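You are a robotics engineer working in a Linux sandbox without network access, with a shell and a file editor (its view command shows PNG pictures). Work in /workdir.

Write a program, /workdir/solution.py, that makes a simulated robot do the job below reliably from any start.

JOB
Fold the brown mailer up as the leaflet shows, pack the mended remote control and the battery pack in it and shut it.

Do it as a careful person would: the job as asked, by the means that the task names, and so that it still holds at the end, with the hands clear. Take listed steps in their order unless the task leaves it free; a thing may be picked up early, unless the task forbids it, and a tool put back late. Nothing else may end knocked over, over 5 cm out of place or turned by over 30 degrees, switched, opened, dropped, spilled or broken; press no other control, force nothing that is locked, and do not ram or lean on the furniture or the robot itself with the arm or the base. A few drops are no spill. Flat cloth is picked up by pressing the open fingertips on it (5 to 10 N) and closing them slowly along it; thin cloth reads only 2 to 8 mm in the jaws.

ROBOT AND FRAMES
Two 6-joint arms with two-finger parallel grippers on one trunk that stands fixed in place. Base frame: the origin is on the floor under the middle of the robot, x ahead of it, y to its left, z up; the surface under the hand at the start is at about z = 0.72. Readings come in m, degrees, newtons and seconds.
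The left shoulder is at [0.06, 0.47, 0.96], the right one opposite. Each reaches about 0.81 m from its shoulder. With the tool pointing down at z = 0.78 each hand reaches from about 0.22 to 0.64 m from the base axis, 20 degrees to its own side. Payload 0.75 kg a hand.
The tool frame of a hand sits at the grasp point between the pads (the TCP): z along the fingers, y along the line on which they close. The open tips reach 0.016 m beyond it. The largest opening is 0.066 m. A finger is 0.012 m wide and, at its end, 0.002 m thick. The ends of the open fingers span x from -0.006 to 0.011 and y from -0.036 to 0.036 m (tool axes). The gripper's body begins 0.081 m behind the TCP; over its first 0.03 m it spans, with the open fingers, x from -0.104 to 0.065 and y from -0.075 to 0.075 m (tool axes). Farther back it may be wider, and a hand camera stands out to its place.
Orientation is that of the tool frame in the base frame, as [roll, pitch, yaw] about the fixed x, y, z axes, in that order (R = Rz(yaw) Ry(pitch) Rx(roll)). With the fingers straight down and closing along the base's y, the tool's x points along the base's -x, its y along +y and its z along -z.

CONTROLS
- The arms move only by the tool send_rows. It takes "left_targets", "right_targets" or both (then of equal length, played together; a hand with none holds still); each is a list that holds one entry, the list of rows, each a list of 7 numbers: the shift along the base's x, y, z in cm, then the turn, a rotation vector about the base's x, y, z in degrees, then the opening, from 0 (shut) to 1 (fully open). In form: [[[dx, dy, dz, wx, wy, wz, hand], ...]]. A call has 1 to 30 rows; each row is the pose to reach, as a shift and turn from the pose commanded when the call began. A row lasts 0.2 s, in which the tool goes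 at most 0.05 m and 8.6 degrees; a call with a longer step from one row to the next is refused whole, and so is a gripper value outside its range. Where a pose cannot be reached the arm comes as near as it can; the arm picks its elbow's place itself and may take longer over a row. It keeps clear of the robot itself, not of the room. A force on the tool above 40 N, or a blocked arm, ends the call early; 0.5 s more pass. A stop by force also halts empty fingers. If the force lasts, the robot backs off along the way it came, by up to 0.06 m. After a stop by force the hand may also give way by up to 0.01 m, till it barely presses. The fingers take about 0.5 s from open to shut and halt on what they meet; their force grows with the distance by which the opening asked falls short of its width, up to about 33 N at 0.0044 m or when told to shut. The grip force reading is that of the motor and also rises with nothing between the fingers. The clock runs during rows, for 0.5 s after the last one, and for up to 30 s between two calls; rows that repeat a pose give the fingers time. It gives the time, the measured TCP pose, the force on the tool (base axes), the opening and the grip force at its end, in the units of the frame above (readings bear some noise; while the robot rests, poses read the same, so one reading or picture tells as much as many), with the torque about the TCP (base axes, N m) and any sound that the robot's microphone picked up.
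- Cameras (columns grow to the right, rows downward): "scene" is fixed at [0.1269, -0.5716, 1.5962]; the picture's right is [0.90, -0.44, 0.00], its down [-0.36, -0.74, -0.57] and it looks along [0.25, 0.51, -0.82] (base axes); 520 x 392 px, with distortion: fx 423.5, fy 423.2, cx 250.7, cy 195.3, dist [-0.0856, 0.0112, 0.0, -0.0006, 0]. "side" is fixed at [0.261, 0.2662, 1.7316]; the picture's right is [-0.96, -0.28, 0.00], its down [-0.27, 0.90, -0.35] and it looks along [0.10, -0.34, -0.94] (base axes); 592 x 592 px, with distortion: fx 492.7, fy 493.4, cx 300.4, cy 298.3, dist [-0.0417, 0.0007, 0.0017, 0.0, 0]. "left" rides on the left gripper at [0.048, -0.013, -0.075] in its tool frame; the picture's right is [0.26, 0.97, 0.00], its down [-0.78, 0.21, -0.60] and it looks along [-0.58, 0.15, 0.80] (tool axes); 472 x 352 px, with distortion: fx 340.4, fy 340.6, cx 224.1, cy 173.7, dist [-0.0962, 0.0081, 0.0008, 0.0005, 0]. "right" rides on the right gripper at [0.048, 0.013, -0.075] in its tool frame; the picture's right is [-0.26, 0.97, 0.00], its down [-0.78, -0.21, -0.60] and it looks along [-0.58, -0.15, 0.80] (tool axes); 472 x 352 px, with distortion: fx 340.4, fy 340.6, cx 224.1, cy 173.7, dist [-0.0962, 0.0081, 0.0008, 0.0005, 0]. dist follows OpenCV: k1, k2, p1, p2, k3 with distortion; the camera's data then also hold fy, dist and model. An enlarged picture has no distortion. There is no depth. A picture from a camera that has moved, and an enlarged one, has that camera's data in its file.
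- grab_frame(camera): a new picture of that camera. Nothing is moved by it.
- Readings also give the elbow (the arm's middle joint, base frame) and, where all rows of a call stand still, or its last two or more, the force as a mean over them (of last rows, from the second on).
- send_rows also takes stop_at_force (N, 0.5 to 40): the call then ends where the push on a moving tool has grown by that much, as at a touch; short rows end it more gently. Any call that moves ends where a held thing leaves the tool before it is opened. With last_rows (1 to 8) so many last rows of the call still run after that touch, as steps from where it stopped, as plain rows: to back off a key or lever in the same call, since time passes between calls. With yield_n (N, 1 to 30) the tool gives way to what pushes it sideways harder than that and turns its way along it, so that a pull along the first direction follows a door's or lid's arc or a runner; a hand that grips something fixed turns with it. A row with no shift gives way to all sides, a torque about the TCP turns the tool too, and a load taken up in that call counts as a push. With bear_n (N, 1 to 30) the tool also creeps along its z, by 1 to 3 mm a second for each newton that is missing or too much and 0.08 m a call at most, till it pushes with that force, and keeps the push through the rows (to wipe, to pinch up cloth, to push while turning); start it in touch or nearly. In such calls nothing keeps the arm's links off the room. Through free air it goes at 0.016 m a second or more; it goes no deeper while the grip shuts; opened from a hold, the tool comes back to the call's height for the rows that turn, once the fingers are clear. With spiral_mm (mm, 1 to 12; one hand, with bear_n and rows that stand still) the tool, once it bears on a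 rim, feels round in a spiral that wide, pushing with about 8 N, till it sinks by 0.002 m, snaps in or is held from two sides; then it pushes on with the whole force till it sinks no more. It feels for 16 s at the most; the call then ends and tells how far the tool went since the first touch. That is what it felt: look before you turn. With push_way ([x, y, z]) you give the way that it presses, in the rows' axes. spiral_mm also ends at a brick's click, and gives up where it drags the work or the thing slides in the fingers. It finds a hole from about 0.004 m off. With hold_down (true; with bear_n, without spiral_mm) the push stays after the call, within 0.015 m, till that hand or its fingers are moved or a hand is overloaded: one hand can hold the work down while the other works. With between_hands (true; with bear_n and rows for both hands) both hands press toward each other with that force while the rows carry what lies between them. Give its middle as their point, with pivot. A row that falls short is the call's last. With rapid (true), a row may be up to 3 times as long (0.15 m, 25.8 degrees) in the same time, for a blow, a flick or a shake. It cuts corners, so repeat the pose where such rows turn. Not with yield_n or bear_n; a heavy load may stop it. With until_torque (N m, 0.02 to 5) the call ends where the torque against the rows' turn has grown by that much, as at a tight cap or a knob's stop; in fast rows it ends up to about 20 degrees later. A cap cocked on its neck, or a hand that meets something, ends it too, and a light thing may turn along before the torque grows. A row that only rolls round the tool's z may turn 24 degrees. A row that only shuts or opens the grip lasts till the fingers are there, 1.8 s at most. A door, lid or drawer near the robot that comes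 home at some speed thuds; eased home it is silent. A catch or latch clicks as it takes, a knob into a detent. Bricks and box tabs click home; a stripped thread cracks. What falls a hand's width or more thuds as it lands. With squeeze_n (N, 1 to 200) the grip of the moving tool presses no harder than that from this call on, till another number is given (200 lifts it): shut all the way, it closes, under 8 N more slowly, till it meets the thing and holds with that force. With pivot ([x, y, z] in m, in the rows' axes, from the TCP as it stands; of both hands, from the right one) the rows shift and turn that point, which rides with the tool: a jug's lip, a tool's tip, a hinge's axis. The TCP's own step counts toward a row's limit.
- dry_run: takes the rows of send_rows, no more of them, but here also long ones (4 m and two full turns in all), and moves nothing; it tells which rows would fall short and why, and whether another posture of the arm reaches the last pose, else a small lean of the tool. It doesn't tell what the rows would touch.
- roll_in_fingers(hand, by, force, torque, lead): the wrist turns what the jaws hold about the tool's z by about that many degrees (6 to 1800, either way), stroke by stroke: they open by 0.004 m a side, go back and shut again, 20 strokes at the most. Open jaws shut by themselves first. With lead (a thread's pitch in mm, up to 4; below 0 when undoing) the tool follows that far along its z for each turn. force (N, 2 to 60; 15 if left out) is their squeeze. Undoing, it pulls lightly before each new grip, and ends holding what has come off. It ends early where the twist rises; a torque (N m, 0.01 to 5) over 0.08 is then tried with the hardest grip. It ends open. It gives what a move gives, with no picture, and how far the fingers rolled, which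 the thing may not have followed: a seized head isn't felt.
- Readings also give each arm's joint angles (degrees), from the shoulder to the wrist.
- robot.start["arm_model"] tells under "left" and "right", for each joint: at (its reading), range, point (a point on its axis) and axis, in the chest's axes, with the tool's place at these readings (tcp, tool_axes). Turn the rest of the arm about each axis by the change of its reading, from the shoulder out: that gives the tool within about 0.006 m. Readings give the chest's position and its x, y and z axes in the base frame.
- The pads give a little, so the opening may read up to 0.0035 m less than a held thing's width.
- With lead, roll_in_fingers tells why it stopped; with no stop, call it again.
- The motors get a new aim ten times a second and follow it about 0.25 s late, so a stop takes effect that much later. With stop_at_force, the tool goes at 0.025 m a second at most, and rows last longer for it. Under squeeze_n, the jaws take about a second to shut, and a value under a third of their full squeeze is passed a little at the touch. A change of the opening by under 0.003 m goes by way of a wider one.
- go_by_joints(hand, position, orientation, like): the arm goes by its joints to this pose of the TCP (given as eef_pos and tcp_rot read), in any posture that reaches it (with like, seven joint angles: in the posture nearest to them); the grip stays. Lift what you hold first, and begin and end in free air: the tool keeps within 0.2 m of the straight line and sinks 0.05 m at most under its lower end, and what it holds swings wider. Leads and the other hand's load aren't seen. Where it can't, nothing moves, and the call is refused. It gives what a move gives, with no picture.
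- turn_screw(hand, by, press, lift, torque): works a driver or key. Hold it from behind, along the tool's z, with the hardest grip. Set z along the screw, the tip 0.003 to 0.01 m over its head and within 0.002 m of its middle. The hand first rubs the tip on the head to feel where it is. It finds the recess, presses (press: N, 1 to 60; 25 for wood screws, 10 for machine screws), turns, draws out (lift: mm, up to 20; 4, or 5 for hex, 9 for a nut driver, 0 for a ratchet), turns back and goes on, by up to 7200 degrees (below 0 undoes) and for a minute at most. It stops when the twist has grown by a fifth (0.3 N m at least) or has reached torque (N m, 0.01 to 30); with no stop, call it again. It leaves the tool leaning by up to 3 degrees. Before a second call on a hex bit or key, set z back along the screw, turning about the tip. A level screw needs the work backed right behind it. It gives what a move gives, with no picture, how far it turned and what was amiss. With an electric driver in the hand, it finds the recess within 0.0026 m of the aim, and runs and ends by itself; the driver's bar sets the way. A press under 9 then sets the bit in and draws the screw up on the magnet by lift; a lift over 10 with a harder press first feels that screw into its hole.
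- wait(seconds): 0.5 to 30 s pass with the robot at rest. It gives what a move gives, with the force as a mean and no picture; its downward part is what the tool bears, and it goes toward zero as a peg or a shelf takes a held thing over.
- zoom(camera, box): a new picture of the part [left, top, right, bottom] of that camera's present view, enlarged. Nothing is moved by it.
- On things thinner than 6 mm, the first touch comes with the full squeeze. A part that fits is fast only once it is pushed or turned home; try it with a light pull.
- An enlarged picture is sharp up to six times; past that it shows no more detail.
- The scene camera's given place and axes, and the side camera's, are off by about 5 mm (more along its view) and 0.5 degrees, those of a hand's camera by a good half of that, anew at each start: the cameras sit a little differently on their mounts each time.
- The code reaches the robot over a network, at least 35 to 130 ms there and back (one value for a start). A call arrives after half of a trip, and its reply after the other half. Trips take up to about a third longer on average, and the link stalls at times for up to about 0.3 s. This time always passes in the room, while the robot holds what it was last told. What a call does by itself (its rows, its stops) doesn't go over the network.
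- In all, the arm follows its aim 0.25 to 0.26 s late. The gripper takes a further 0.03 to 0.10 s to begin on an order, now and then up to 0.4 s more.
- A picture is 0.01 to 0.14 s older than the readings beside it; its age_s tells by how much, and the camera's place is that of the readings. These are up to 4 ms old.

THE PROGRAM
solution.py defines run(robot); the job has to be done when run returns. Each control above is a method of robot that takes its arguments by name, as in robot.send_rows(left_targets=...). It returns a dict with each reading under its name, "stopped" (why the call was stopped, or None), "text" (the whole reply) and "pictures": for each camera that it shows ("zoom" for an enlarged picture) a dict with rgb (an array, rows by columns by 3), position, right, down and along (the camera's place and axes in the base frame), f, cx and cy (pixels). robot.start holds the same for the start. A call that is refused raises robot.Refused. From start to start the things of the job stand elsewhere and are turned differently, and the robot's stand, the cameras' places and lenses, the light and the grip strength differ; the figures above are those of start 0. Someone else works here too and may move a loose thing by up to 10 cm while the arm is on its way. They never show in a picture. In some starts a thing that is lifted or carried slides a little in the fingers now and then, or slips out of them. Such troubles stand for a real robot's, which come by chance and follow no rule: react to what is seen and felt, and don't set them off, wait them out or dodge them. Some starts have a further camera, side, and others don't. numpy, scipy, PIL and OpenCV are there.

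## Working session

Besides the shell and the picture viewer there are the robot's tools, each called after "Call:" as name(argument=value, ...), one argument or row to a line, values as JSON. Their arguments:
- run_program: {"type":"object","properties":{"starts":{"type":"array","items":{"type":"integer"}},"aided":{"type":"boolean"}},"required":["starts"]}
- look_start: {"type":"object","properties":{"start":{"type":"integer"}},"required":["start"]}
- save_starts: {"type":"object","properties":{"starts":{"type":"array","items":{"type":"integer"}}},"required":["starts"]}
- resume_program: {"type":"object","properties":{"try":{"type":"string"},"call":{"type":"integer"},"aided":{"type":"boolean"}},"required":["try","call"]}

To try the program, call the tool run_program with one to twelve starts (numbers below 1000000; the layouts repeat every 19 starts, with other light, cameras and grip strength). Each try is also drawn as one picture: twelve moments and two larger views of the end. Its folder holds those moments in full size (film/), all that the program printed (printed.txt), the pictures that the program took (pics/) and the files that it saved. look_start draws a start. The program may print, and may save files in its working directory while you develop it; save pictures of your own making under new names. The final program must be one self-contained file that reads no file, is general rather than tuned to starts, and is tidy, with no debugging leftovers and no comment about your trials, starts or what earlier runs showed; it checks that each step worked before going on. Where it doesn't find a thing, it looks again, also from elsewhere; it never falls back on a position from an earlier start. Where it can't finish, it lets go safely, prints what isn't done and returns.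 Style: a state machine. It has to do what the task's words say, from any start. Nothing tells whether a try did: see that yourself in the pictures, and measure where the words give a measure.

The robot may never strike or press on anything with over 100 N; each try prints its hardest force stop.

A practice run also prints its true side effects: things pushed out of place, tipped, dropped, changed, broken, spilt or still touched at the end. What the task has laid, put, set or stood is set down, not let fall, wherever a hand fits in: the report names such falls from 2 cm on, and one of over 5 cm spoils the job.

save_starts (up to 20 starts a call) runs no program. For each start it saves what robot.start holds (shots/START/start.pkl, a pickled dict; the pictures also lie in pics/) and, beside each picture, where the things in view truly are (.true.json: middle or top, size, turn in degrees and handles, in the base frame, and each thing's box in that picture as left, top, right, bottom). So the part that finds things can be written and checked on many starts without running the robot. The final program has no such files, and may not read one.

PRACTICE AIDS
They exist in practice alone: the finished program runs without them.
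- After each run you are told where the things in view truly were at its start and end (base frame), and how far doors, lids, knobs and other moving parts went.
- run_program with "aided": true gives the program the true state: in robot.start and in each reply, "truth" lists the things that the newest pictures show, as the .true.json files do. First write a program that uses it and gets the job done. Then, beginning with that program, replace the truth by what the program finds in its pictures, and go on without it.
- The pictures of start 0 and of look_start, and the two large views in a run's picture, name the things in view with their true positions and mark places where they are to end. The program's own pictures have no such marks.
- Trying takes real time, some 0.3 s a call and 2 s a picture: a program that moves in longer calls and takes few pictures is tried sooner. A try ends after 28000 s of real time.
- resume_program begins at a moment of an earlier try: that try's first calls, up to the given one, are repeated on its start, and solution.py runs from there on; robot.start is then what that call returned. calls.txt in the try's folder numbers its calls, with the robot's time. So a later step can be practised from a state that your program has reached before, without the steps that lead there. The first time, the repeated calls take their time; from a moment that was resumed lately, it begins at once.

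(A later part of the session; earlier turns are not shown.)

```bash
cd /workdir; cat src/e_hands.py
```

```text
# ---------------------------------------------------------------- what the hands do

BENCH = Place(350, 0, -90)
LOOKOUTS = {"left": (vec(240, -20, 290), stance(0, 88, 0)), "right": (vec(230, -80, 290), stance(-18, 86, 0))}
LOW_LOOKOUTS = {"left": (vec(240, 0, 110), stance(0, 66, 0)), "right": (vec(220, -60, 110), stance(-20, 66, 0))}
SURVEY = [((210, -90, 140), (50, 100, 90)), ((250, 90, 150), (-10, 20, -135)), ((140, -110, 220), (50, 20, 135)),
          ((230, -100, 220), (-20, 30, 90)), ((210, 20, 130), (30, 30, 45)), ((160, 80, 120), (-10, 110, -90)),
          ((130, -100, 220), (-40, 60, -90))]
VANTAGES = [(460, -340, 180), (430, -470, 160), (450, -210, 180), (560, -420, 165), (560, -270, 180), (470, -50, 185)]


class Hands:
    """The moves that fold the mailer. Each leaves the hands free and notes the angles that it should have made."""

    def __init__(self, robot):
        self.robot, self.body = robot, Body(robot)
        self.left, self.right = self.arms = self.body.left, self.body.right
        self.play, self.go = self.body.play, self.body.go
        self.mailer = Mailer(*BENCH.state)
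        self.last_seen, self.views = self.mailer.state.copy(), []

    def way(self, arm):
        return Stroke(arm, self.mailer)

    def other(self, arm):
        return self.left if arm is self.right else self.right

    def handier(self, point, axes):
        """The arm that takes this pose more easily."""
        return max(self.arms, key=lambda arm: arm.room(*self.way(arm).world(point, axes)))

    def picture(self, arm=None):
        """A new picture from a hand's camera, or from the scene camera."""
        camera = arm.name if arm else "scene"
        return View(self.robot.grab_frame(camera=camera)["pictures"][camera], arm)

    def stand_back(self, *arms, lookouts=LOOKOUTS):
        self.play(*[Stroke(arm, BENCH).fly(*lookouts[arm.name], 1).stay(2) for arm in arms])
        for arm in arms:
            self.body.regain(arm)

    def look(self, *creases, arm=None, lookouts=LOOKOUTS):
        """See where the mailer is and how it is folded; the named creases may have changed much."""
        arms = [arm] if arm else self.arms
        self.stand_back(*arms, lookouts=lookouts)
        views = [self.picture(arm) for arm in arms]
        if not measure(self.mailer, views, creases, self.last_seen):
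            views.append(self.picture())
            search(self.mailer, views, grid(range(250, 501, 40), range(-160, 161, 40)), range(-150, -20, 20))
            if not measure(self.mailer, views, NAMES[1:], self.last_seen):
                raise Trouble("the mailer is not seen clearly")
        self.last_seen, self.views = self.mailer.state.copy(), views[:2]

    def survey(self):
        """Find the flat blank, and calibrate both arms by pictures of it from many sides."""
        self.stand_back(*self.arms)
        scene = self.picture()
        search(self.mailer, [scene], grid(range(240, 441, 50), range(-150, 301, 50)), range(-180, 180, 20))
        views = [self.picture(arm) for arm in self.arms]
        for point, angles in SURVEY:
            self.play(*[Stroke(arm, BENCH).fly(vec(*point), stance(*angles)).stay(2) for arm in self.arms])
            views += [self.picture(arm) for arm in self.arms]
        spread = np.r_[15, 15, 2, [0.01] * (len(NAMES) - 1)]
        fit(self.mailer, views, spread, (0.3, 0.001), (45, 35, 25, 15, 8, 4, 2, 2), self.arms)
        return views

    def hold(self, arm, point, axes, press, grip=0, meanwhile=()):
        """Press the mailer down with the fingertips."""
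        point = point + heel(axes) + CARD * Z
        self.go(self.way(arm).fly(point + 80 * Z, axes, grip).move(point + 8 * Z), *meanwhile, within=0.003)
        self.play(self.way(arm).move(point, step=4).move(push=-press * Z))

    def hold_side(self, arm, meanwhile=()):
        self.hold(arm, vec(154, 0, 0), stance(0, 46, 0), 18, 1, meanwhile)

    def hold_top(self, arm, meanwhile=()):
        """Press on the top of a locked side wall, clear of the lid."""
        point = vec(93, -22, 69.3)
        self.go(self.way(arm).fly(point + vec(45, 0, 45), stance(0, 30, 0), 0.7).move(point + 8 * Z), *meanwhile)
        self.play(self.way(arm).move(point, step=4).move(push=-14 * Z))

    def lifting(self, arm):
        return self.way(arm).ease().shift(0, 0, 6).shift(20, 0, 80)

    def leaving(self, arm):
        return self.way(arm).ease().shift(2, 0, 6).shift(70, 0, 60)

    def clamp(self, arm, x, press):
        """Hold the tray by its front wall. The hand comes from the front, and so stays under a folded tuck flap."""
        point = on_wall(-1, self.mailer["front"] + 2, x, 46, 0)
        self.go(self.way(arm).fly(point + vec(45, -30, 70), stance(0, 58, 0), 0.45).move(point + vec(20, -22, 34))
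                .move(point + vec(13, 0, 27)).stay().move(point))
        self.play(self.way(arm).move(grip=0).stay(2).move(push=-press * Z), squeeze_n=200)

    def unclamp(self, arm):
        self.play(self.way(arm).ease().shift(0, 0, 1, grip=0.5).stay(2).shift(12, 0, 27).shift(8, -22, 8)
                  .shift(15, -8, 30).shift(60, 0, 15))

    def slide(self, goal, side):
        """Drag the mailer to a place and turn, with a fingertip on each side wall."""
        way, (point, axes, press), flat = goal - self.mailer.state[:3], side, side is FLAT_SIDE
        sledge, out = Place(*self.mailer.state[:3] + Z * way[2] / 2 * flat), -unit(press)
        self.go(*[Stroke(arm, sledge).fly(point + 25 * out + 30 * Z, axes, 0).move(point + 8 * out) for arm in self.arms],
                within=0.002)
        strokes = [Stroke(arm, sledge).move(point, step=4).move(push=press).stay(2) for arm in self.arms]
        count = int(max(np.linalg.norm(way[:2]) / 10, abs(way[2]) / 3)) + 1
        for _ in range(count):
            sledge.state += way / count
            for stroke in strokes:
                stroke.move(point, axes, push=press + (2.8 if flat else 0.4) * unit(point - stroke.point))
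            in_step(*strokes)
        self.play(*[stroke.stay(2).ease().shift(*6 * out).shift(40, 0, 60) for stroke in strokes])
        self.mailer.state[:3] = goal

    def tow(self, goal):
        """Draw the tray to a place and turn by its front wall."""
        axes = stance(0, 58, 0)
        arm = self.handier(on_wall(-1, 88, 20, 46, 0), axes)
        self.clamp(arm, 20, 1)
        stroke, way = self.way(arm), goal - self.mailer.state[:3]
        point, count = stroke.point, int(max(np.linalg.norm(way[:2]) / 10, abs(way[2]) / 3)) + 1
        for _ in range(count):
            self.mailer.state[:3] += way / count
            stroke.move(point, axes)
        self.play(stroke.stay(2))
        self.body.settle(arm, within=0.002)
        self.unclamp(arm)

    def nip(self, arm, pinch, tilt, press=24, meanwhile=()):
        """Set a pinch on the card and close it; tell the width that it holds."""
        point, axes = pinch.pose(tilt, 0, 66)
        self.go(self.way(arm).fly(point + 40 * Z, axes, 1).move(point + 7 * Z), *meanwhile, within=0.0007)
        self.play(self.way(arm).move(point, step=4).move(push=-press * Z))
        self.play(self.way(arm).move(*pinch.pose(tilt, 0, 62), 60 / 66).stay()
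                  .move(*pinch.pose(tilt, 0, 60), 45 / 66).stay(2), squeeze_n=14)
        return arm.opening * 1000

    def unnip(self, arm, pinch, tilt, angle, width):
        point, axes = pinch.pose(tilt, angle, width)
        across = axes[:, 1] * np.sign(axes[:, 1] @ pinch.across)
        stroke = self.way(arm).move(point - across * (33 - arm.opening * 500), axes, 1, -4 * Z).stay().ease()
        stroke.shift(*(10 * Z - 3 * pinch.across)).shift(*(50 * Z - 10 * pinch.across - 10 * X * pinch.askew))
        self.play(stroke, squeeze_n=200)

    def pinch_up(self, arm, pinch, tilt, top, squeezes):
        """Break a crease of the flat card, so that a finger fits under the panel beyond it."""
        width = self.nip(arm, pinch, tilt)
        if width < 54:
            return self.unnip(arm, pinch, tilt, 0, width)
        for angles, squeeze in zip(((1.5, 3.5, 6, 9, 14, 20, 26), np.linspace(32, top, 4)), squeezes):
            stroke = self.way(arm)
            for angle in angles:
                stroke.move(*pinch.pose(tilt, angle, width), degrees=8)
            self.play(stroke, squeeze_n=squeeze)
        self.unnip(arm, pinch, tilt, top, width)

    def raise_back(self, tilt):
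        """The left hand lifts the back a little; the right slips astride the flap and swings lid and back wall up."""
        left, right = self.arms
        point, axes, grip = lid_fork(5.5)
        ready = self.way(right).fly(point + vec(45, 0, 50), axes, grip).move(point + 34 * X)
        width = self.nip(left, BACK_PINCH, tilt, 22, [ready])
        lift = self.way(left)
        for angle in (2, 5, 8, 11):
            lift.move(*BACK_PINCH.pose(tilt, angle, width))
        under = self.way(right).stay(5).move(point, step=17)
        self.play(lift, under.move(*lid_fork(9), degrees=10).move(*lid_fork(13), degrees=10), squeeze_n=13)
        self.unnip(left, BACK_PINCH, tilt, 11, width)
        self.hold(left, vec(-25, -20, -3), stance(10, 48, -90), 17)
        stroke = self.way(right)
        for angle in range(16, 107, 6):
            stroke.move(*lid_fork(angle), 1.5 * bending(angle, -10, 95) * wall_normal(1, angle), degrees=12)
        for angle in (94, 82, 72, 62, 54, 46):
            stroke.move(*lid_fork(angle), 1.2 * bending(angle, 46, 106) * wall_normal(1, angle), degrees=15)
        self.play(stroke.shift(50, 0, 0, grip=0.6).shift(40, -10, 10))
        self.play(self.lifting(left).shift(130, 0, 20))
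        self.mailer["back"], self.mailer["lid"] = 37, 3

    def fold_front(self):
        """Fold the front wall far over and keep it there a while, so that it springs back to upright."""
        left, right = self.arms
        start = max(10, self.mailer["front"])

        def bend(stroke, angles, rest, full):
            for angle in angles:
                s, c = sincos(angle)
                stroke.move(*front_fork(angle), 5.5 * bending(angle, rest, full) * wall_normal(-1, angle)
                            + 3 * max(0, c) * vec(0, c, -s))
            return stroke

        point, axes, grip = front_fork(start)
        point = np.maximum(point - 6 * Y, vec(-np.inf, -np.inf, 8))
        holder = stance(15, 58, 30)
        self.hold(left, vec(22, 0 if start < 40 else 28, 0), holder, 16, 0,
                  [self.way(right).fly(point + vec(60, 0, 60), axes, grip)])
        self.go(self.way(right).move(point), within=0.0015)
        stroke = self.way(right).move(*front_fork(start), 3 * Y)
        if start < 40:
            bend(stroke, np.linspace(start + 5, 100, 12), start, 45)
            self.play(bend(stroke, (85, 70, 55), 48, 100).move(front_fork(48)[0] - 4 * Y, push=0 * Z))
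            aside = vec(18, 28, 5.5)
            self.play(self.way(left).ease().shift(0, 0, 8).move(aside + 8 * Z).stay()
                      .move(aside, step=4).move(push=-15 * Z))
            stroke, start = self.way(right), 48
        self.play(bend(stroke, np.linspace(start, 150, 13), start, 100).move(push=vec(0, 2.9, -9.6)).stay(2))
        self.body.wait(9)
        stroke = bend(self.way(right), np.linspace(144, 90, 6), 88, 150)
        self.play(stroke.shift(0, -10, 0, push=0 * Z).shift(20, 0, 50).shift(80, 0, 30))
        self.play(self.lifting(left).move(vec(156, 0, 120)))
        self.mailer["front"] = 86

    def fold_back(self):
        """Swing the lid far over and keep it there a while, so that the back wall springs back to upright."""
        left, right = self.arms
        start = self.mailer["back"] + 0.6 * self.mailer["lid"]
        point, axes, _ = lid_fork(start)
        point = point - 4 * wall_normal(1, start)
        self.hold_side(left, [self.way(right).fly(vec(220, 100, 190), axes, 0.6)])
        self.go(self.way(right).move(point + 45 * X), within=0.0015)
        swing = self.way(right).move(point, step=15)
        for angle in np.linspace(start + 8, 155, 15):
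            swing.move(*lid_fork(angle), 1.7 * bending(angle, start, 110) * wall_normal(1, angle), degrees=15)
        self.play(swing)
        self.body.wait(14)
        swing = self.way(right)
        for angle in np.linspace(146, 90, 8):
            swing.move(*lid_fork(angle), 1.3 * bending(angle, 88, 150) * wall_normal(1, angle), degrees=15)
        self.play(swing.shift(50, 0, 0, grip=0.8).shift(70, 0, 0))
        self.play(self.lifting(left))
        self.mailer["back"], self.mailer["lid"] = 86, 6

    def overbend(self, arm, touch, push, start, top, seconds=7):
        """Push a flap far round, keep it there, and let it come back to a right angle."""
        stroke = self.way(arm)
        for angle in np.linspace(start, top, int((top - start) / 8) + 2):
            stroke.move(*touch(angle), push(angle, start), degrees=15)
        self.play(stroke)
        self.body.wait(seconds)
        stroke = self.way(arm)
        for angle in np.linspace(top - 12, 76, 6):
            stroke.move(*touch(angle), push(angle, 86), degrees=15)
        self.play(stroke.shift(35, 0, 15))

    def fold_ear(self, arm, end):
        ear = ("back ear" if end > 0 else "front ear", -arm.side)
        start = np.clip(self.mailer[ear] - 6, -20, 68)
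        point, axes, _ = ear_touch(end, start - 10)
        self.go(self.way(arm).fly(point + vec(50, 5 * end, 45), axes, 0).move(point + vec(25, 0, 4)).move(point),
                within=0.002)
        self.overbend(arm, partial(ear_touch, end), partial(ear_push, end), start, 142)
        self.mailer[ear] = 86

    def right_front(self, arm):
        """Push the front wall just past upright, so that it rests nearer to it."""
        def astride(angle, width):
            s, c = sincos(angle)
            return on_wall(-1, angle, 25, 49, 1.5) + Y * (width / 2 - max(0, 12 * c / s)), stance(0, 58, 0), width / 66

        start = min(self.mailer["front"], 84)
        point, axes, grip = astride(start - 8, 44)
        self.go(self.way(arm).fly(point + vec(30, 0, 70), axes, grip).move(point), within=0.002)
        stroke = self.way(arm)
        for angle in np.linspace(start, 95, 6):
            stroke.move(*astride(angle, 30), 2 * Y)
        self.play(stroke.stay(12).move(*astride(75, 36), 0 * Z).shift(25, 0, 60).move(vec(170, -10, 110)))
        self.mailer["front"] = 85

    def right_back(self, arm):
        """Push the back wall just past upright."""
        start = min(self.mailer["back"], 84)
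        point, behind = on_wall(1, start - 6, 78, 42, 8), vec(200, 110, 75)
        self.go(self.way(arm).fly(behind, stance(26, 30, -80), 0).move(point + vec(50, 22, 15)).move(point),
                within=0.002)
        stroke = self.way(arm)
        for angle in np.linspace(start, 96, 4):
            stroke.move(on_wall(1, angle, 78, 42, 6), push=-2 * Y)
        self.play(stroke.stay(12).move(point, push=0 * Z).move(point + vec(50, 22, 15)).move(behind))
        self.mailer["back"] = 85

    def raise_side(self, arm):
        """Push a side wall up and over from beneath its rim."""
        x, z = SIDE_RAISE[0][:2]
        self.go(self.way(arm).fly(vec(x + 24, -6, z + 50), stance(-9, 52, 0), 0).move(vec(x + 14, -6, z + 1)))
        stroke = self.way(arm)
        for x, z, push_x, push_z in SIDE_RAISE:
            stroke.move(vec(x, -6, z), push=vec(push_x, 0, push_z), step=10)
        self.play(stroke)
        self.body.wait(4)
        self.play(self.way(arm).move(vec(72, -6, 88), push=0 * Z).move(vec(110, -6, 96)).move(vec(175, -6, 100)))
        self.mailer["outer", -arm.side] = self.mailer["top", -arm.side] = 50

    def roll_side(self, arm):
        """Roll the inner wall over the ears and down between the jaws, and press its tabs home."""
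        sprung = sum(self.mailer[crease, -arm.side] for crease in SIDE_CREASES) > 130
        table = SIDE_REROLL if sprung else SIDE_ROLL
        point, axes, *_ = side_roll(table, 0)
        self.go(self.way(arm).fly(point + 40 * X, axes, 1))
        for first in (0, 0.5):
            stroke = self.way(arm)
            for share in np.linspace(first, first + 0.5, 21):
                stroke.move(*side_roll(table, share), step=14)
            self.play(stroke)
        self.play(self.way(arm).shift(0, 0, -0.5, grip=0).stay(3))
        self.play(self.way(arm).shift(0, 0, -1, push=-9 * Z).stay(4), squeeze_n=7)
        self.play(self.way(arm).shift(-4, 0, 2, grip=0.33, push=0 * Z).stay().shift(-4, 0, 55, grip=0.5).shift(50, 0, 30),
                  squeeze_n=200)
        for crease, angle in zip(SIDE_CREASES, (90, 81, 98)):
            self.mailer[crease, -arm.side] = angle

    def press_side(self, arm):
        """Press on the top of a side wall whose tabs have not gone home."""
        self.hold(arm, vec(92, -18, 62), turn(X, 10) @ stance(0, 82, 0), 18)
        self.body.wait(1)
        self.play(self.lifting(arm))

    def inside(self, item):
        return (np.abs(self.mailer.within(item.solid() / 1000))[:, :2] < (95, 64)).all()

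    def find(self, item):
        """Look for an item from above, from one place after another."""
        for place in VANTAGES:
            self.play(Stroke(self.right, Place(*place)).fly(vec(20, 0, 285), stance(0, 60, 180), 1).stay(2))
            if spot(item, [self.picture(self.right)]) > (0.6 if self.inside(item) else 0.85):
                return
        raise Trouble("the %s is not seen" % item.name)

    def face(self, packing):
        """Of an item's two ends, count that one as its head from which the hand reaches it well."""
        item, choices = packing.item, []
        usual = near_turn(item.state[2], packing.yaw)
        for item.state[2], enough in ((usual, 8), (usual + 180, 4)):
            rooms = [self.right.room(*Stroke(self.right, item).world(point, packing.axes))
                     for point in (packing.point, packing.lookout)]
            choices.append((min(enough, *rooms), item.state[2]))
        item.state[2] = max(choices)[1]

    def pick(self, packing):
        """Look at an item closely and take it; tell whether it is in the hand."""
        arm, item, point = self.right, packing.item, packing.point
        for _ in range(3):
            self.face(packing)
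            expected = item.state.copy()
            self.play(Stroke(arm, item).fly(packing.lookout, packing.axes, 1).stay(2))
            if spot(item, [self.picture(arm)]) < 0.85:
                return False
            item.state[2] = near_turn(item.state[2], expected[2])
            if np.abs(item.state - expected).max() < 15:
                break
        self.go(Stroke(arm, item).move(point + (item.size[2] + 10) * Z, packing.axes))
        views, expected = [self.picture(arm)], item.state.copy()
        climb(item, views, (0, 1, 2), (4, 2))
        still_there = item.showing(views, 0.3) > 0.7 and np.abs(item.state - expected).max() < 9
        item.state = expected
        if still_there:
            self.play(Stroke(arm, item).move(point, step=5).stay(), stop_at_force=12)
            self.play(Stroke(arm, item).move(grip=0).stay(2), squeeze_n=20)
            if abs(arm.opening * 1000 + 1 - item.size[packing.across]) < 4:
                return True
        self.play(Stroke(arm, item).shift(0, 0, 1, grip=1).stay(2).shift(0, 0, 100), squeeze_n=200)
        return False

    def put(self, packing):
        """Carry what the right hand holds into the tray, low all the way, and set it down."""
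        arm, width = self.right, self.right.opening * 1000
        point, axes, above = packing.point + packing.goal + 3.5 * Z, packing.axes, packing.above
        self.body.carrying = True
        y = (point + above)[1] + 4
        beside = self.way(arm).shift(0, 0, 30, step=12).fly(vec(245, y, 40), axes).move(vec(190, y, 88))
        self.go(beside.move(point + above + vec(0, -8, 10)).move(point + above))
        if abs(arm.opening * 1000 - width) > 4:
            raise Slip("the %s has left the hand" % packing.item.name)
        self.play(self.way(arm).move(point + 0.15 * above, step=10).move(point, step=3).move(push=-2 * Z))
        self.body.carrying = False
        self.play(self.way(arm).shift(0, 0, 0.5, grip=min(1, (width + 7) / 66), push=0 * Z).stay(2)
                  .move(point + above, step=12).shift(0, -15, 30).move(vec(170, -40, 150)), squeeze_n=200)
        packing.item.state[:] = *(self.mailer.origin * 1000 + self.mailer.axes @ packing.goal)[:2], self.mailer.state[2]

    def fold_flap(self, arm):
        """Take the tuck flap between the fingers and roll it over."""
        back, start = self.mailer["back"] + 0.65 * self.mailer["lid"], self.mailer["flap"]
        point, axes, grip = flap_fork(back, start, 0, 44)
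        self.go(self.way(arm).fly(point + 90 * X, axes, grip).move(point))
        stroke = self.way(arm).move(*flap_fork(back, start, 8, 10)).move(*flap_fork(back, start, 24, 10), degrees=8)
        for angle in np.linspace(start + 8, 114, 14):
            stroke.move(*flap_fork(back, angle, 26, 10), degrees=9)
        self.play(stroke.stay(8))
        stroke = self.way(arm)
        for angle, lead, width in ((112, 22, 16), (100, 14, 22), (85, 7, 26), (70, 0, 30), (58, 0, 34)):
            stroke.move(*flap_fork(back, angle, lead, width), degrees=12)
        self.play(stroke.shift(70, 0, 0).shift(50, -10, 0))
        self.mailer["flap"] = 58

    def fold_wing(self, arm):
        """Push a lid wing in."""
        wing = ("wing", -arm.side)
        start = np.clip(self.mailer[wing] - 5, -40, 15)
        touch = partial(wing_touch, self.mailer["back"], self.mailer["lid"])
        point, axes, _ = touch(start - 12)
        self.go(self.way(arm).fly(point + vec(65, 12, 10), axes, 0).move(point), within=0.002)
        self.overbend(arm, touch, wing_push, start, 136, 2)
        self.mailer[wing], self.mailer["lid"] = 72, 1

    def pinch_wing(self, arm):
        """Pinch a lid wing against the lid, so that it springs back to a little more than a right angle."""
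        touch = partial(wing_pinch, self.mailer["lid"])
        point, axes, grip = touch(52)
        self.go(self.way(arm).fly(point + vec(45, -10, 5), axes, grip).move(point), within=0.002)
        self.overbend(arm, touch, wing_squeeze, 70, 158)
        self.play(self.way(arm).move(vec(210, 20, 160)))
        self.mailer["wing", -arm.side] = 93

    def shut_lid(self):
        """Bring the lid down with one finger while the other curls the flap in behind the front wall."""
        holder, arm = self.arms if self.mailer.state[2] > BENCH.state[2] else self.arms[::-1]
        back, start, flap = (self.mailer[crease] for crease in ("back", "lid", "flap"))
        point, axes, _ = lid_span(back, start, flap)
        point = point - 12 * wall_normal(1, back + start + flap / 2)
        self.hold_top(holder, [self.way(arm).fly(point + vec(145, 12, 10), axes, 1)])
        self.go(self.way(arm).move(point), within=0.0015)
        stroke, curled = self.way(arm), max(36, start + 3)
        for share in np.linspace(0, 1, 16):
            lid, curl = start + (curled - start) * share, np.interp(share, [0.2, 1], [flap, 118])
            stroke.move(*lid_span(np.interp(share, [0, 0.3], [back, 88]), lid, curl),
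                        lid_push(lid, min(1, 4 * share), bending(curl, flap, flap)), degrees=8)
        self.play(stroke)
        for lids in np.linspace(curled, 69, 10).reshape(2, -1):
            stroke = self.way(arm)
            for lid in lids:
                stroke.move(*lid_span(88, lid, np.interp(lid, [62, 69], [118, 114])), lid_push(lid, 1, 1), degrees=8)
            self.play(stroke)
            if arm.miss()[2] > 0.009:
                self.play(self.way(arm).shift(6, 0, 12, grip=1, push=0 * Z).shift(30, 10, 40).shift(90, 0, 20))
                self.mailer["lid"], self.mailer["flap"] = 28, 68
                return self.play(self.leaving(holder))
        self.play(self.way(arm).move(*lid_span(88, 71, 0, 212), lid_push(71, 1.3, 0)).move(*lid_span(89, 76, 0, 208), -5 * Z))
        self.play(self.leaving(holder))
        stroke = self.way(arm)
        for lid in np.linspace(80, 91, 4):
            stroke.move(*lid_span(89, lid, 0, 205), -np.interp(lid, [76, 90], [5, 10]) * Z)
        self.play(stroke.stay(2).move(push=-13 * Z).stay(2))
        self.body.wait(8)
        self.play(self.way(arm).ease().shift(10, -8, 25).shift(80, 0, 60))
        for crease in ("back", "lid", "flap", ("wing", 1), ("wing", -1)):
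            self.mailer[crease] = 90

    def let_go(self):
        """Loosen both hands and draw them back the way the fingers point."""
        for arm in self.arms:
            way = Way(arm).to(push=np.zeros(3)).by(0.001 * Z, grip=min(1, arm.opening / FULL_OPENING + 0.25)).stay(2)
            if way.tip[2] < TABLE + 0.27:
                way.by(-0.06 * way.R[:, 2]).by(vec(0, 0.04 * arm.side, 0.04))
            self.play(way, squeeze_n=200)
```

```bash
cd /workdir; cat src/f_job.py src/z_run.py
```

```text
# ---------------------------------------------------------------- the job

FLAT_PLACE, WORK_PLACE, TRAY_PLACE = vec(315, 0, -90), vec(381, 0, -90), vec(366, 0, -90)
PINCH_TILTS = (-2.5, -3.2, -2.0)
LID_FLAPS = [("wing", 1), ("wing", -1), "flap"]


class Job(Hands):
    """A state machine: each state does one thing, looks at the result and names the next state."""

    def __init__(self, robot):
        super().__init__(robot)
        self.attempts, self.tabs = Counter(), Counter()
        self.doubtful_wings = set()
        self.strict = False     # after a mishap the mailer is brought to its place more exactly
        self.unpacked = [
            Packing(Item("remote control", "dark", 128, 42, 16), 0, stance(0, 76, 180), 1,
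                    vec(0, -10, 0), vec(0, -24, 68)),
            Packing(Item("battery pack", "yellow", 56, 34, 16), 90, turn(X, 25) @ stance(0, 90, -90), 0,
                    vec(0, 33, 0), vec(0, -35, 70))]

    def attempt(self, what, limit=4):
        """Count an attempt and tell its number, from 0; give up after the limit."""
        self.attempts[what] += 1
        if self.attempts[what] > limit:
            raise GiveUp("could not " + what)
        return self.attempts[what] - 1

    def tilt(self, what):
        return PINCH_TILTS[self.attempt(what, 6) % len(PINCH_TILTS)]

    def off(self, place, distance, degrees):
        away = self.mailer.state[:3] - place
        return np.linalg.norm(away[:2]) > distance or abs(away[2]) > degrees

    def bring_to(self, place, distance=12, degrees=4):
        if self.strict:
            distance, degrees = 6, 2.5
        while self.off(place, distance, degrees):
            self.attempt("slide the mailer into place", 18)
            sides = [self.mailer["outer", side] for side in (1, -1)]
            if max(sides) < 12 or min(sides) > 80:
                self.slide(place, FLAT_SIDE if max(sides) < 12 else LOCKED_SIDE)
            else:
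                self.tow(place)
            self.look()
        self.strict = False

    def begin(self):
        self.attempt("find the flat mailer", 3)
        self.survey()
        self.look()
        return "side creases"

    def side_creases(self):
        self.bring_to(FLAT_PLACE, 8, 3)
        arms = [arm for arm in (self.right, self.left)
                if self.mailer["top", -arm.side] + self.mailer["inner", -arm.side] < 7.5]
        if not arms:
            return "lid up"
        self.pinch_up(arms[0], SIDE_PINCH, self.tilt("lift the %s side" % arms[0].name), 50, (13, 12))
        self.mailer["top", -arms[0].side] = 12
        self.look(("top", -arms[0].side))
        return "side creases"

    def lid_up(self):
        if self.mailer["back"] > 28:
            return "front wall"
        self.bring_to(FLAT_PLACE, 8, 3)
        self.raise_back(self.tilt("lift the lid off the table"))
        self.look("back", "lid")
        return "lid up"

    def front_wall(self):
        if self.mailer["front"] > 78:
            return "back wall"
        self.bring_to(WORK_PLACE, 9, 3)
        if self.mailer["front"] < 8.5:
            self.pinch_up(self.right, FRONT_PINCH, self.tilt("lift the front wall"), 46, (10, 8))
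            self.mailer["front"] = 13
        else:
            self.attempt("fold the front wall up")
            self.fold_front()
        self.look("front", ("front ear", 1), ("front ear", -1))
        return "front wall"

    def back_wall(self):
        if self.mailer["back"] > 79:
            return "ears"
        self.bring_to(WORK_PLACE, 9, 3)
        self.attempt("fold the back wall up")
        self.fold_back()
        self.look("back", "lid", ("back ear", 1), ("back ear", -1))
        return "back wall"

    def ears(self):
        for arm in (self.right, self.left):
            ends = [end for end, name in ((1, "back ear"), (-1, "front ear")) if self.mailer[name, -arm.side] < 76]
            if ends:
                self.bring_to(WORK_PLACE)
                self.attempt("fold the %s ears in" % arm.name)
                self.hold_side(self.other(arm))
                for end in ends:
                    self.fold_ear(arm, end)
                self.play(self.lifting(self.other(arm)))
                self.look("front", "back", ("back ear", -arm.side), ("front ear", -arm.side))
                return "ears"
        return "walls upright"

    def walls_upright(self):
        leaning = [wall for wall in ("front", "back") if self.mailer[wall] < 84]
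        if not leaning or self.attempt("set the walls upright", 99) >= 2:
            return "side walls"
        self.bring_to(WORK_PLACE)
        self.hold_side(self.right)
        if "front" in leaning:
            self.right_front(self.left)
        if "back" in leaning:
            self.right_back(self.left)
        self.play(self.lifting(self.right))
        self.look("front", "back")
        return "walls upright"

    def side_walls(self):
        for arm in (self.right, self.left):
            creases = [(name, -arm.side) for name in SIDE_CREASES]
            if self.mailer[creases[0]] > 80:
                if self.tabs[arm.name] >= 2 or self.attempt("press the %s tabs home" % arm.name, 99) >= 2:
                    continue
                clicks = self.body.clicks
                self.press_side(arm)
            else:
                self.bring_to(TRAY_PLACE, 25, 7)
                self.attempt("lock the %s side wall" % arm.name)
                self.clamp(self.other(arm), 45, 10)
                if self.mailer[creases[0]] < 30:
                    self.raise_side(arm)
                    self.look(*creases, arm=arm)
                clicks = self.body.clicks
                if self.mailer[creases[0]] >= 30:
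                    self.roll_side(arm)
                self.unclamp(self.other(arm))
            self.tabs[arm.name] += self.body.clicks - clicks
            self.look(*creases)
            return "side walls"
        return "pack"

    def pack(self):
        if not self.unpacked:
            return "lid flaps"
        packing = self.unpacked[0]
        item = packing.item
        self.attempt("pack the " + item.name, 7)
        self.bring_to(TRAY_PLACE, 15, 6)
        self.find(item)
        packed = self.inside(item)
        if not packed and self.pick(packing):
            self.put(packing)
            self.look(*LID_FLAPS)
            climb(item, self.views, (0, 1, 2), (8, 4, 2))
            packed = item.showing(self.views, 0.4) > 0.45 and self.inside(item)
        if packed:
            self.unpacked.pop(0)
        return "pack"

    def lid_flaps(self):
        for arm in self.arms:
            holder, upright = self.other(arm), self.mailer["lid"] < 18
            wing = upright and self.mailer["wing", -arm.side] < 66
            flap = upright and arm is self.right and self.mailer["flap"] < 40
            if not (flap or wing or self.mailer["wing", -arm.side] < 87 or arm in self.doubtful_wings):
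                continue
            self.bring_to(TRAY_PLACE, 17, 7)
            self.attempt("fold the lid's flaps with the %s hand" % arm.name, 5)
            if flap or wing:
                self.clamp(holder, -45, 14)
                if flap:
                    self.fold_flap(arm)
                if wing:
                    self.fold_wing(arm)
                self.pinch_wing(arm)
                self.unclamp(holder)
            else:
                self.hold_top(holder)
                self.pinch_wing(arm)
                self.play(self.leaving(holder))
            self.doubtful_wings.discard(arm)
            self.look("back", "lid", *LID_FLAPS)
            return "lid flaps"
        return "shut"

    def shut(self):
        if self.mailer["lid"] > 84:
            return None
        self.bring_to(TRAY_PLACE, 17, 6)
        self.attempt("shut the lid")
        self.shut_lid()
        self.look("lid", *LID_FLAPS, lookouts=LOW_LOOKOUTS)
        if self.mailer["lid"] > 42:
            return "shut"
        self.doubtful_wings = set(self.arms)
        return "lid flaps"

    def recover(self):
        self.attempt("go on after mishaps", 8)
        self.body.carrying, self.strict = False, True
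        self.let_go()
        self.look(*NAMES[1:])

    def run(self, state="begin"):
        upset = False
        try:
            while state:
                try:
                    if upset:
                        self.recover()
                    upset = False
                    state = getattr(self, state.replace(" ", "_"))()
                except (Trouble, self.robot.Refused) as trouble:
                    print("%s: %s" % (state, trouble))
                    upset = True
            print("The mailer is folded, packed and shut.")
        except GiveUp as reason:
            print("Not done: %s; the steps from '%s' on are left." % (reason, state))


def run(robot):
    Job(robot).run()
```

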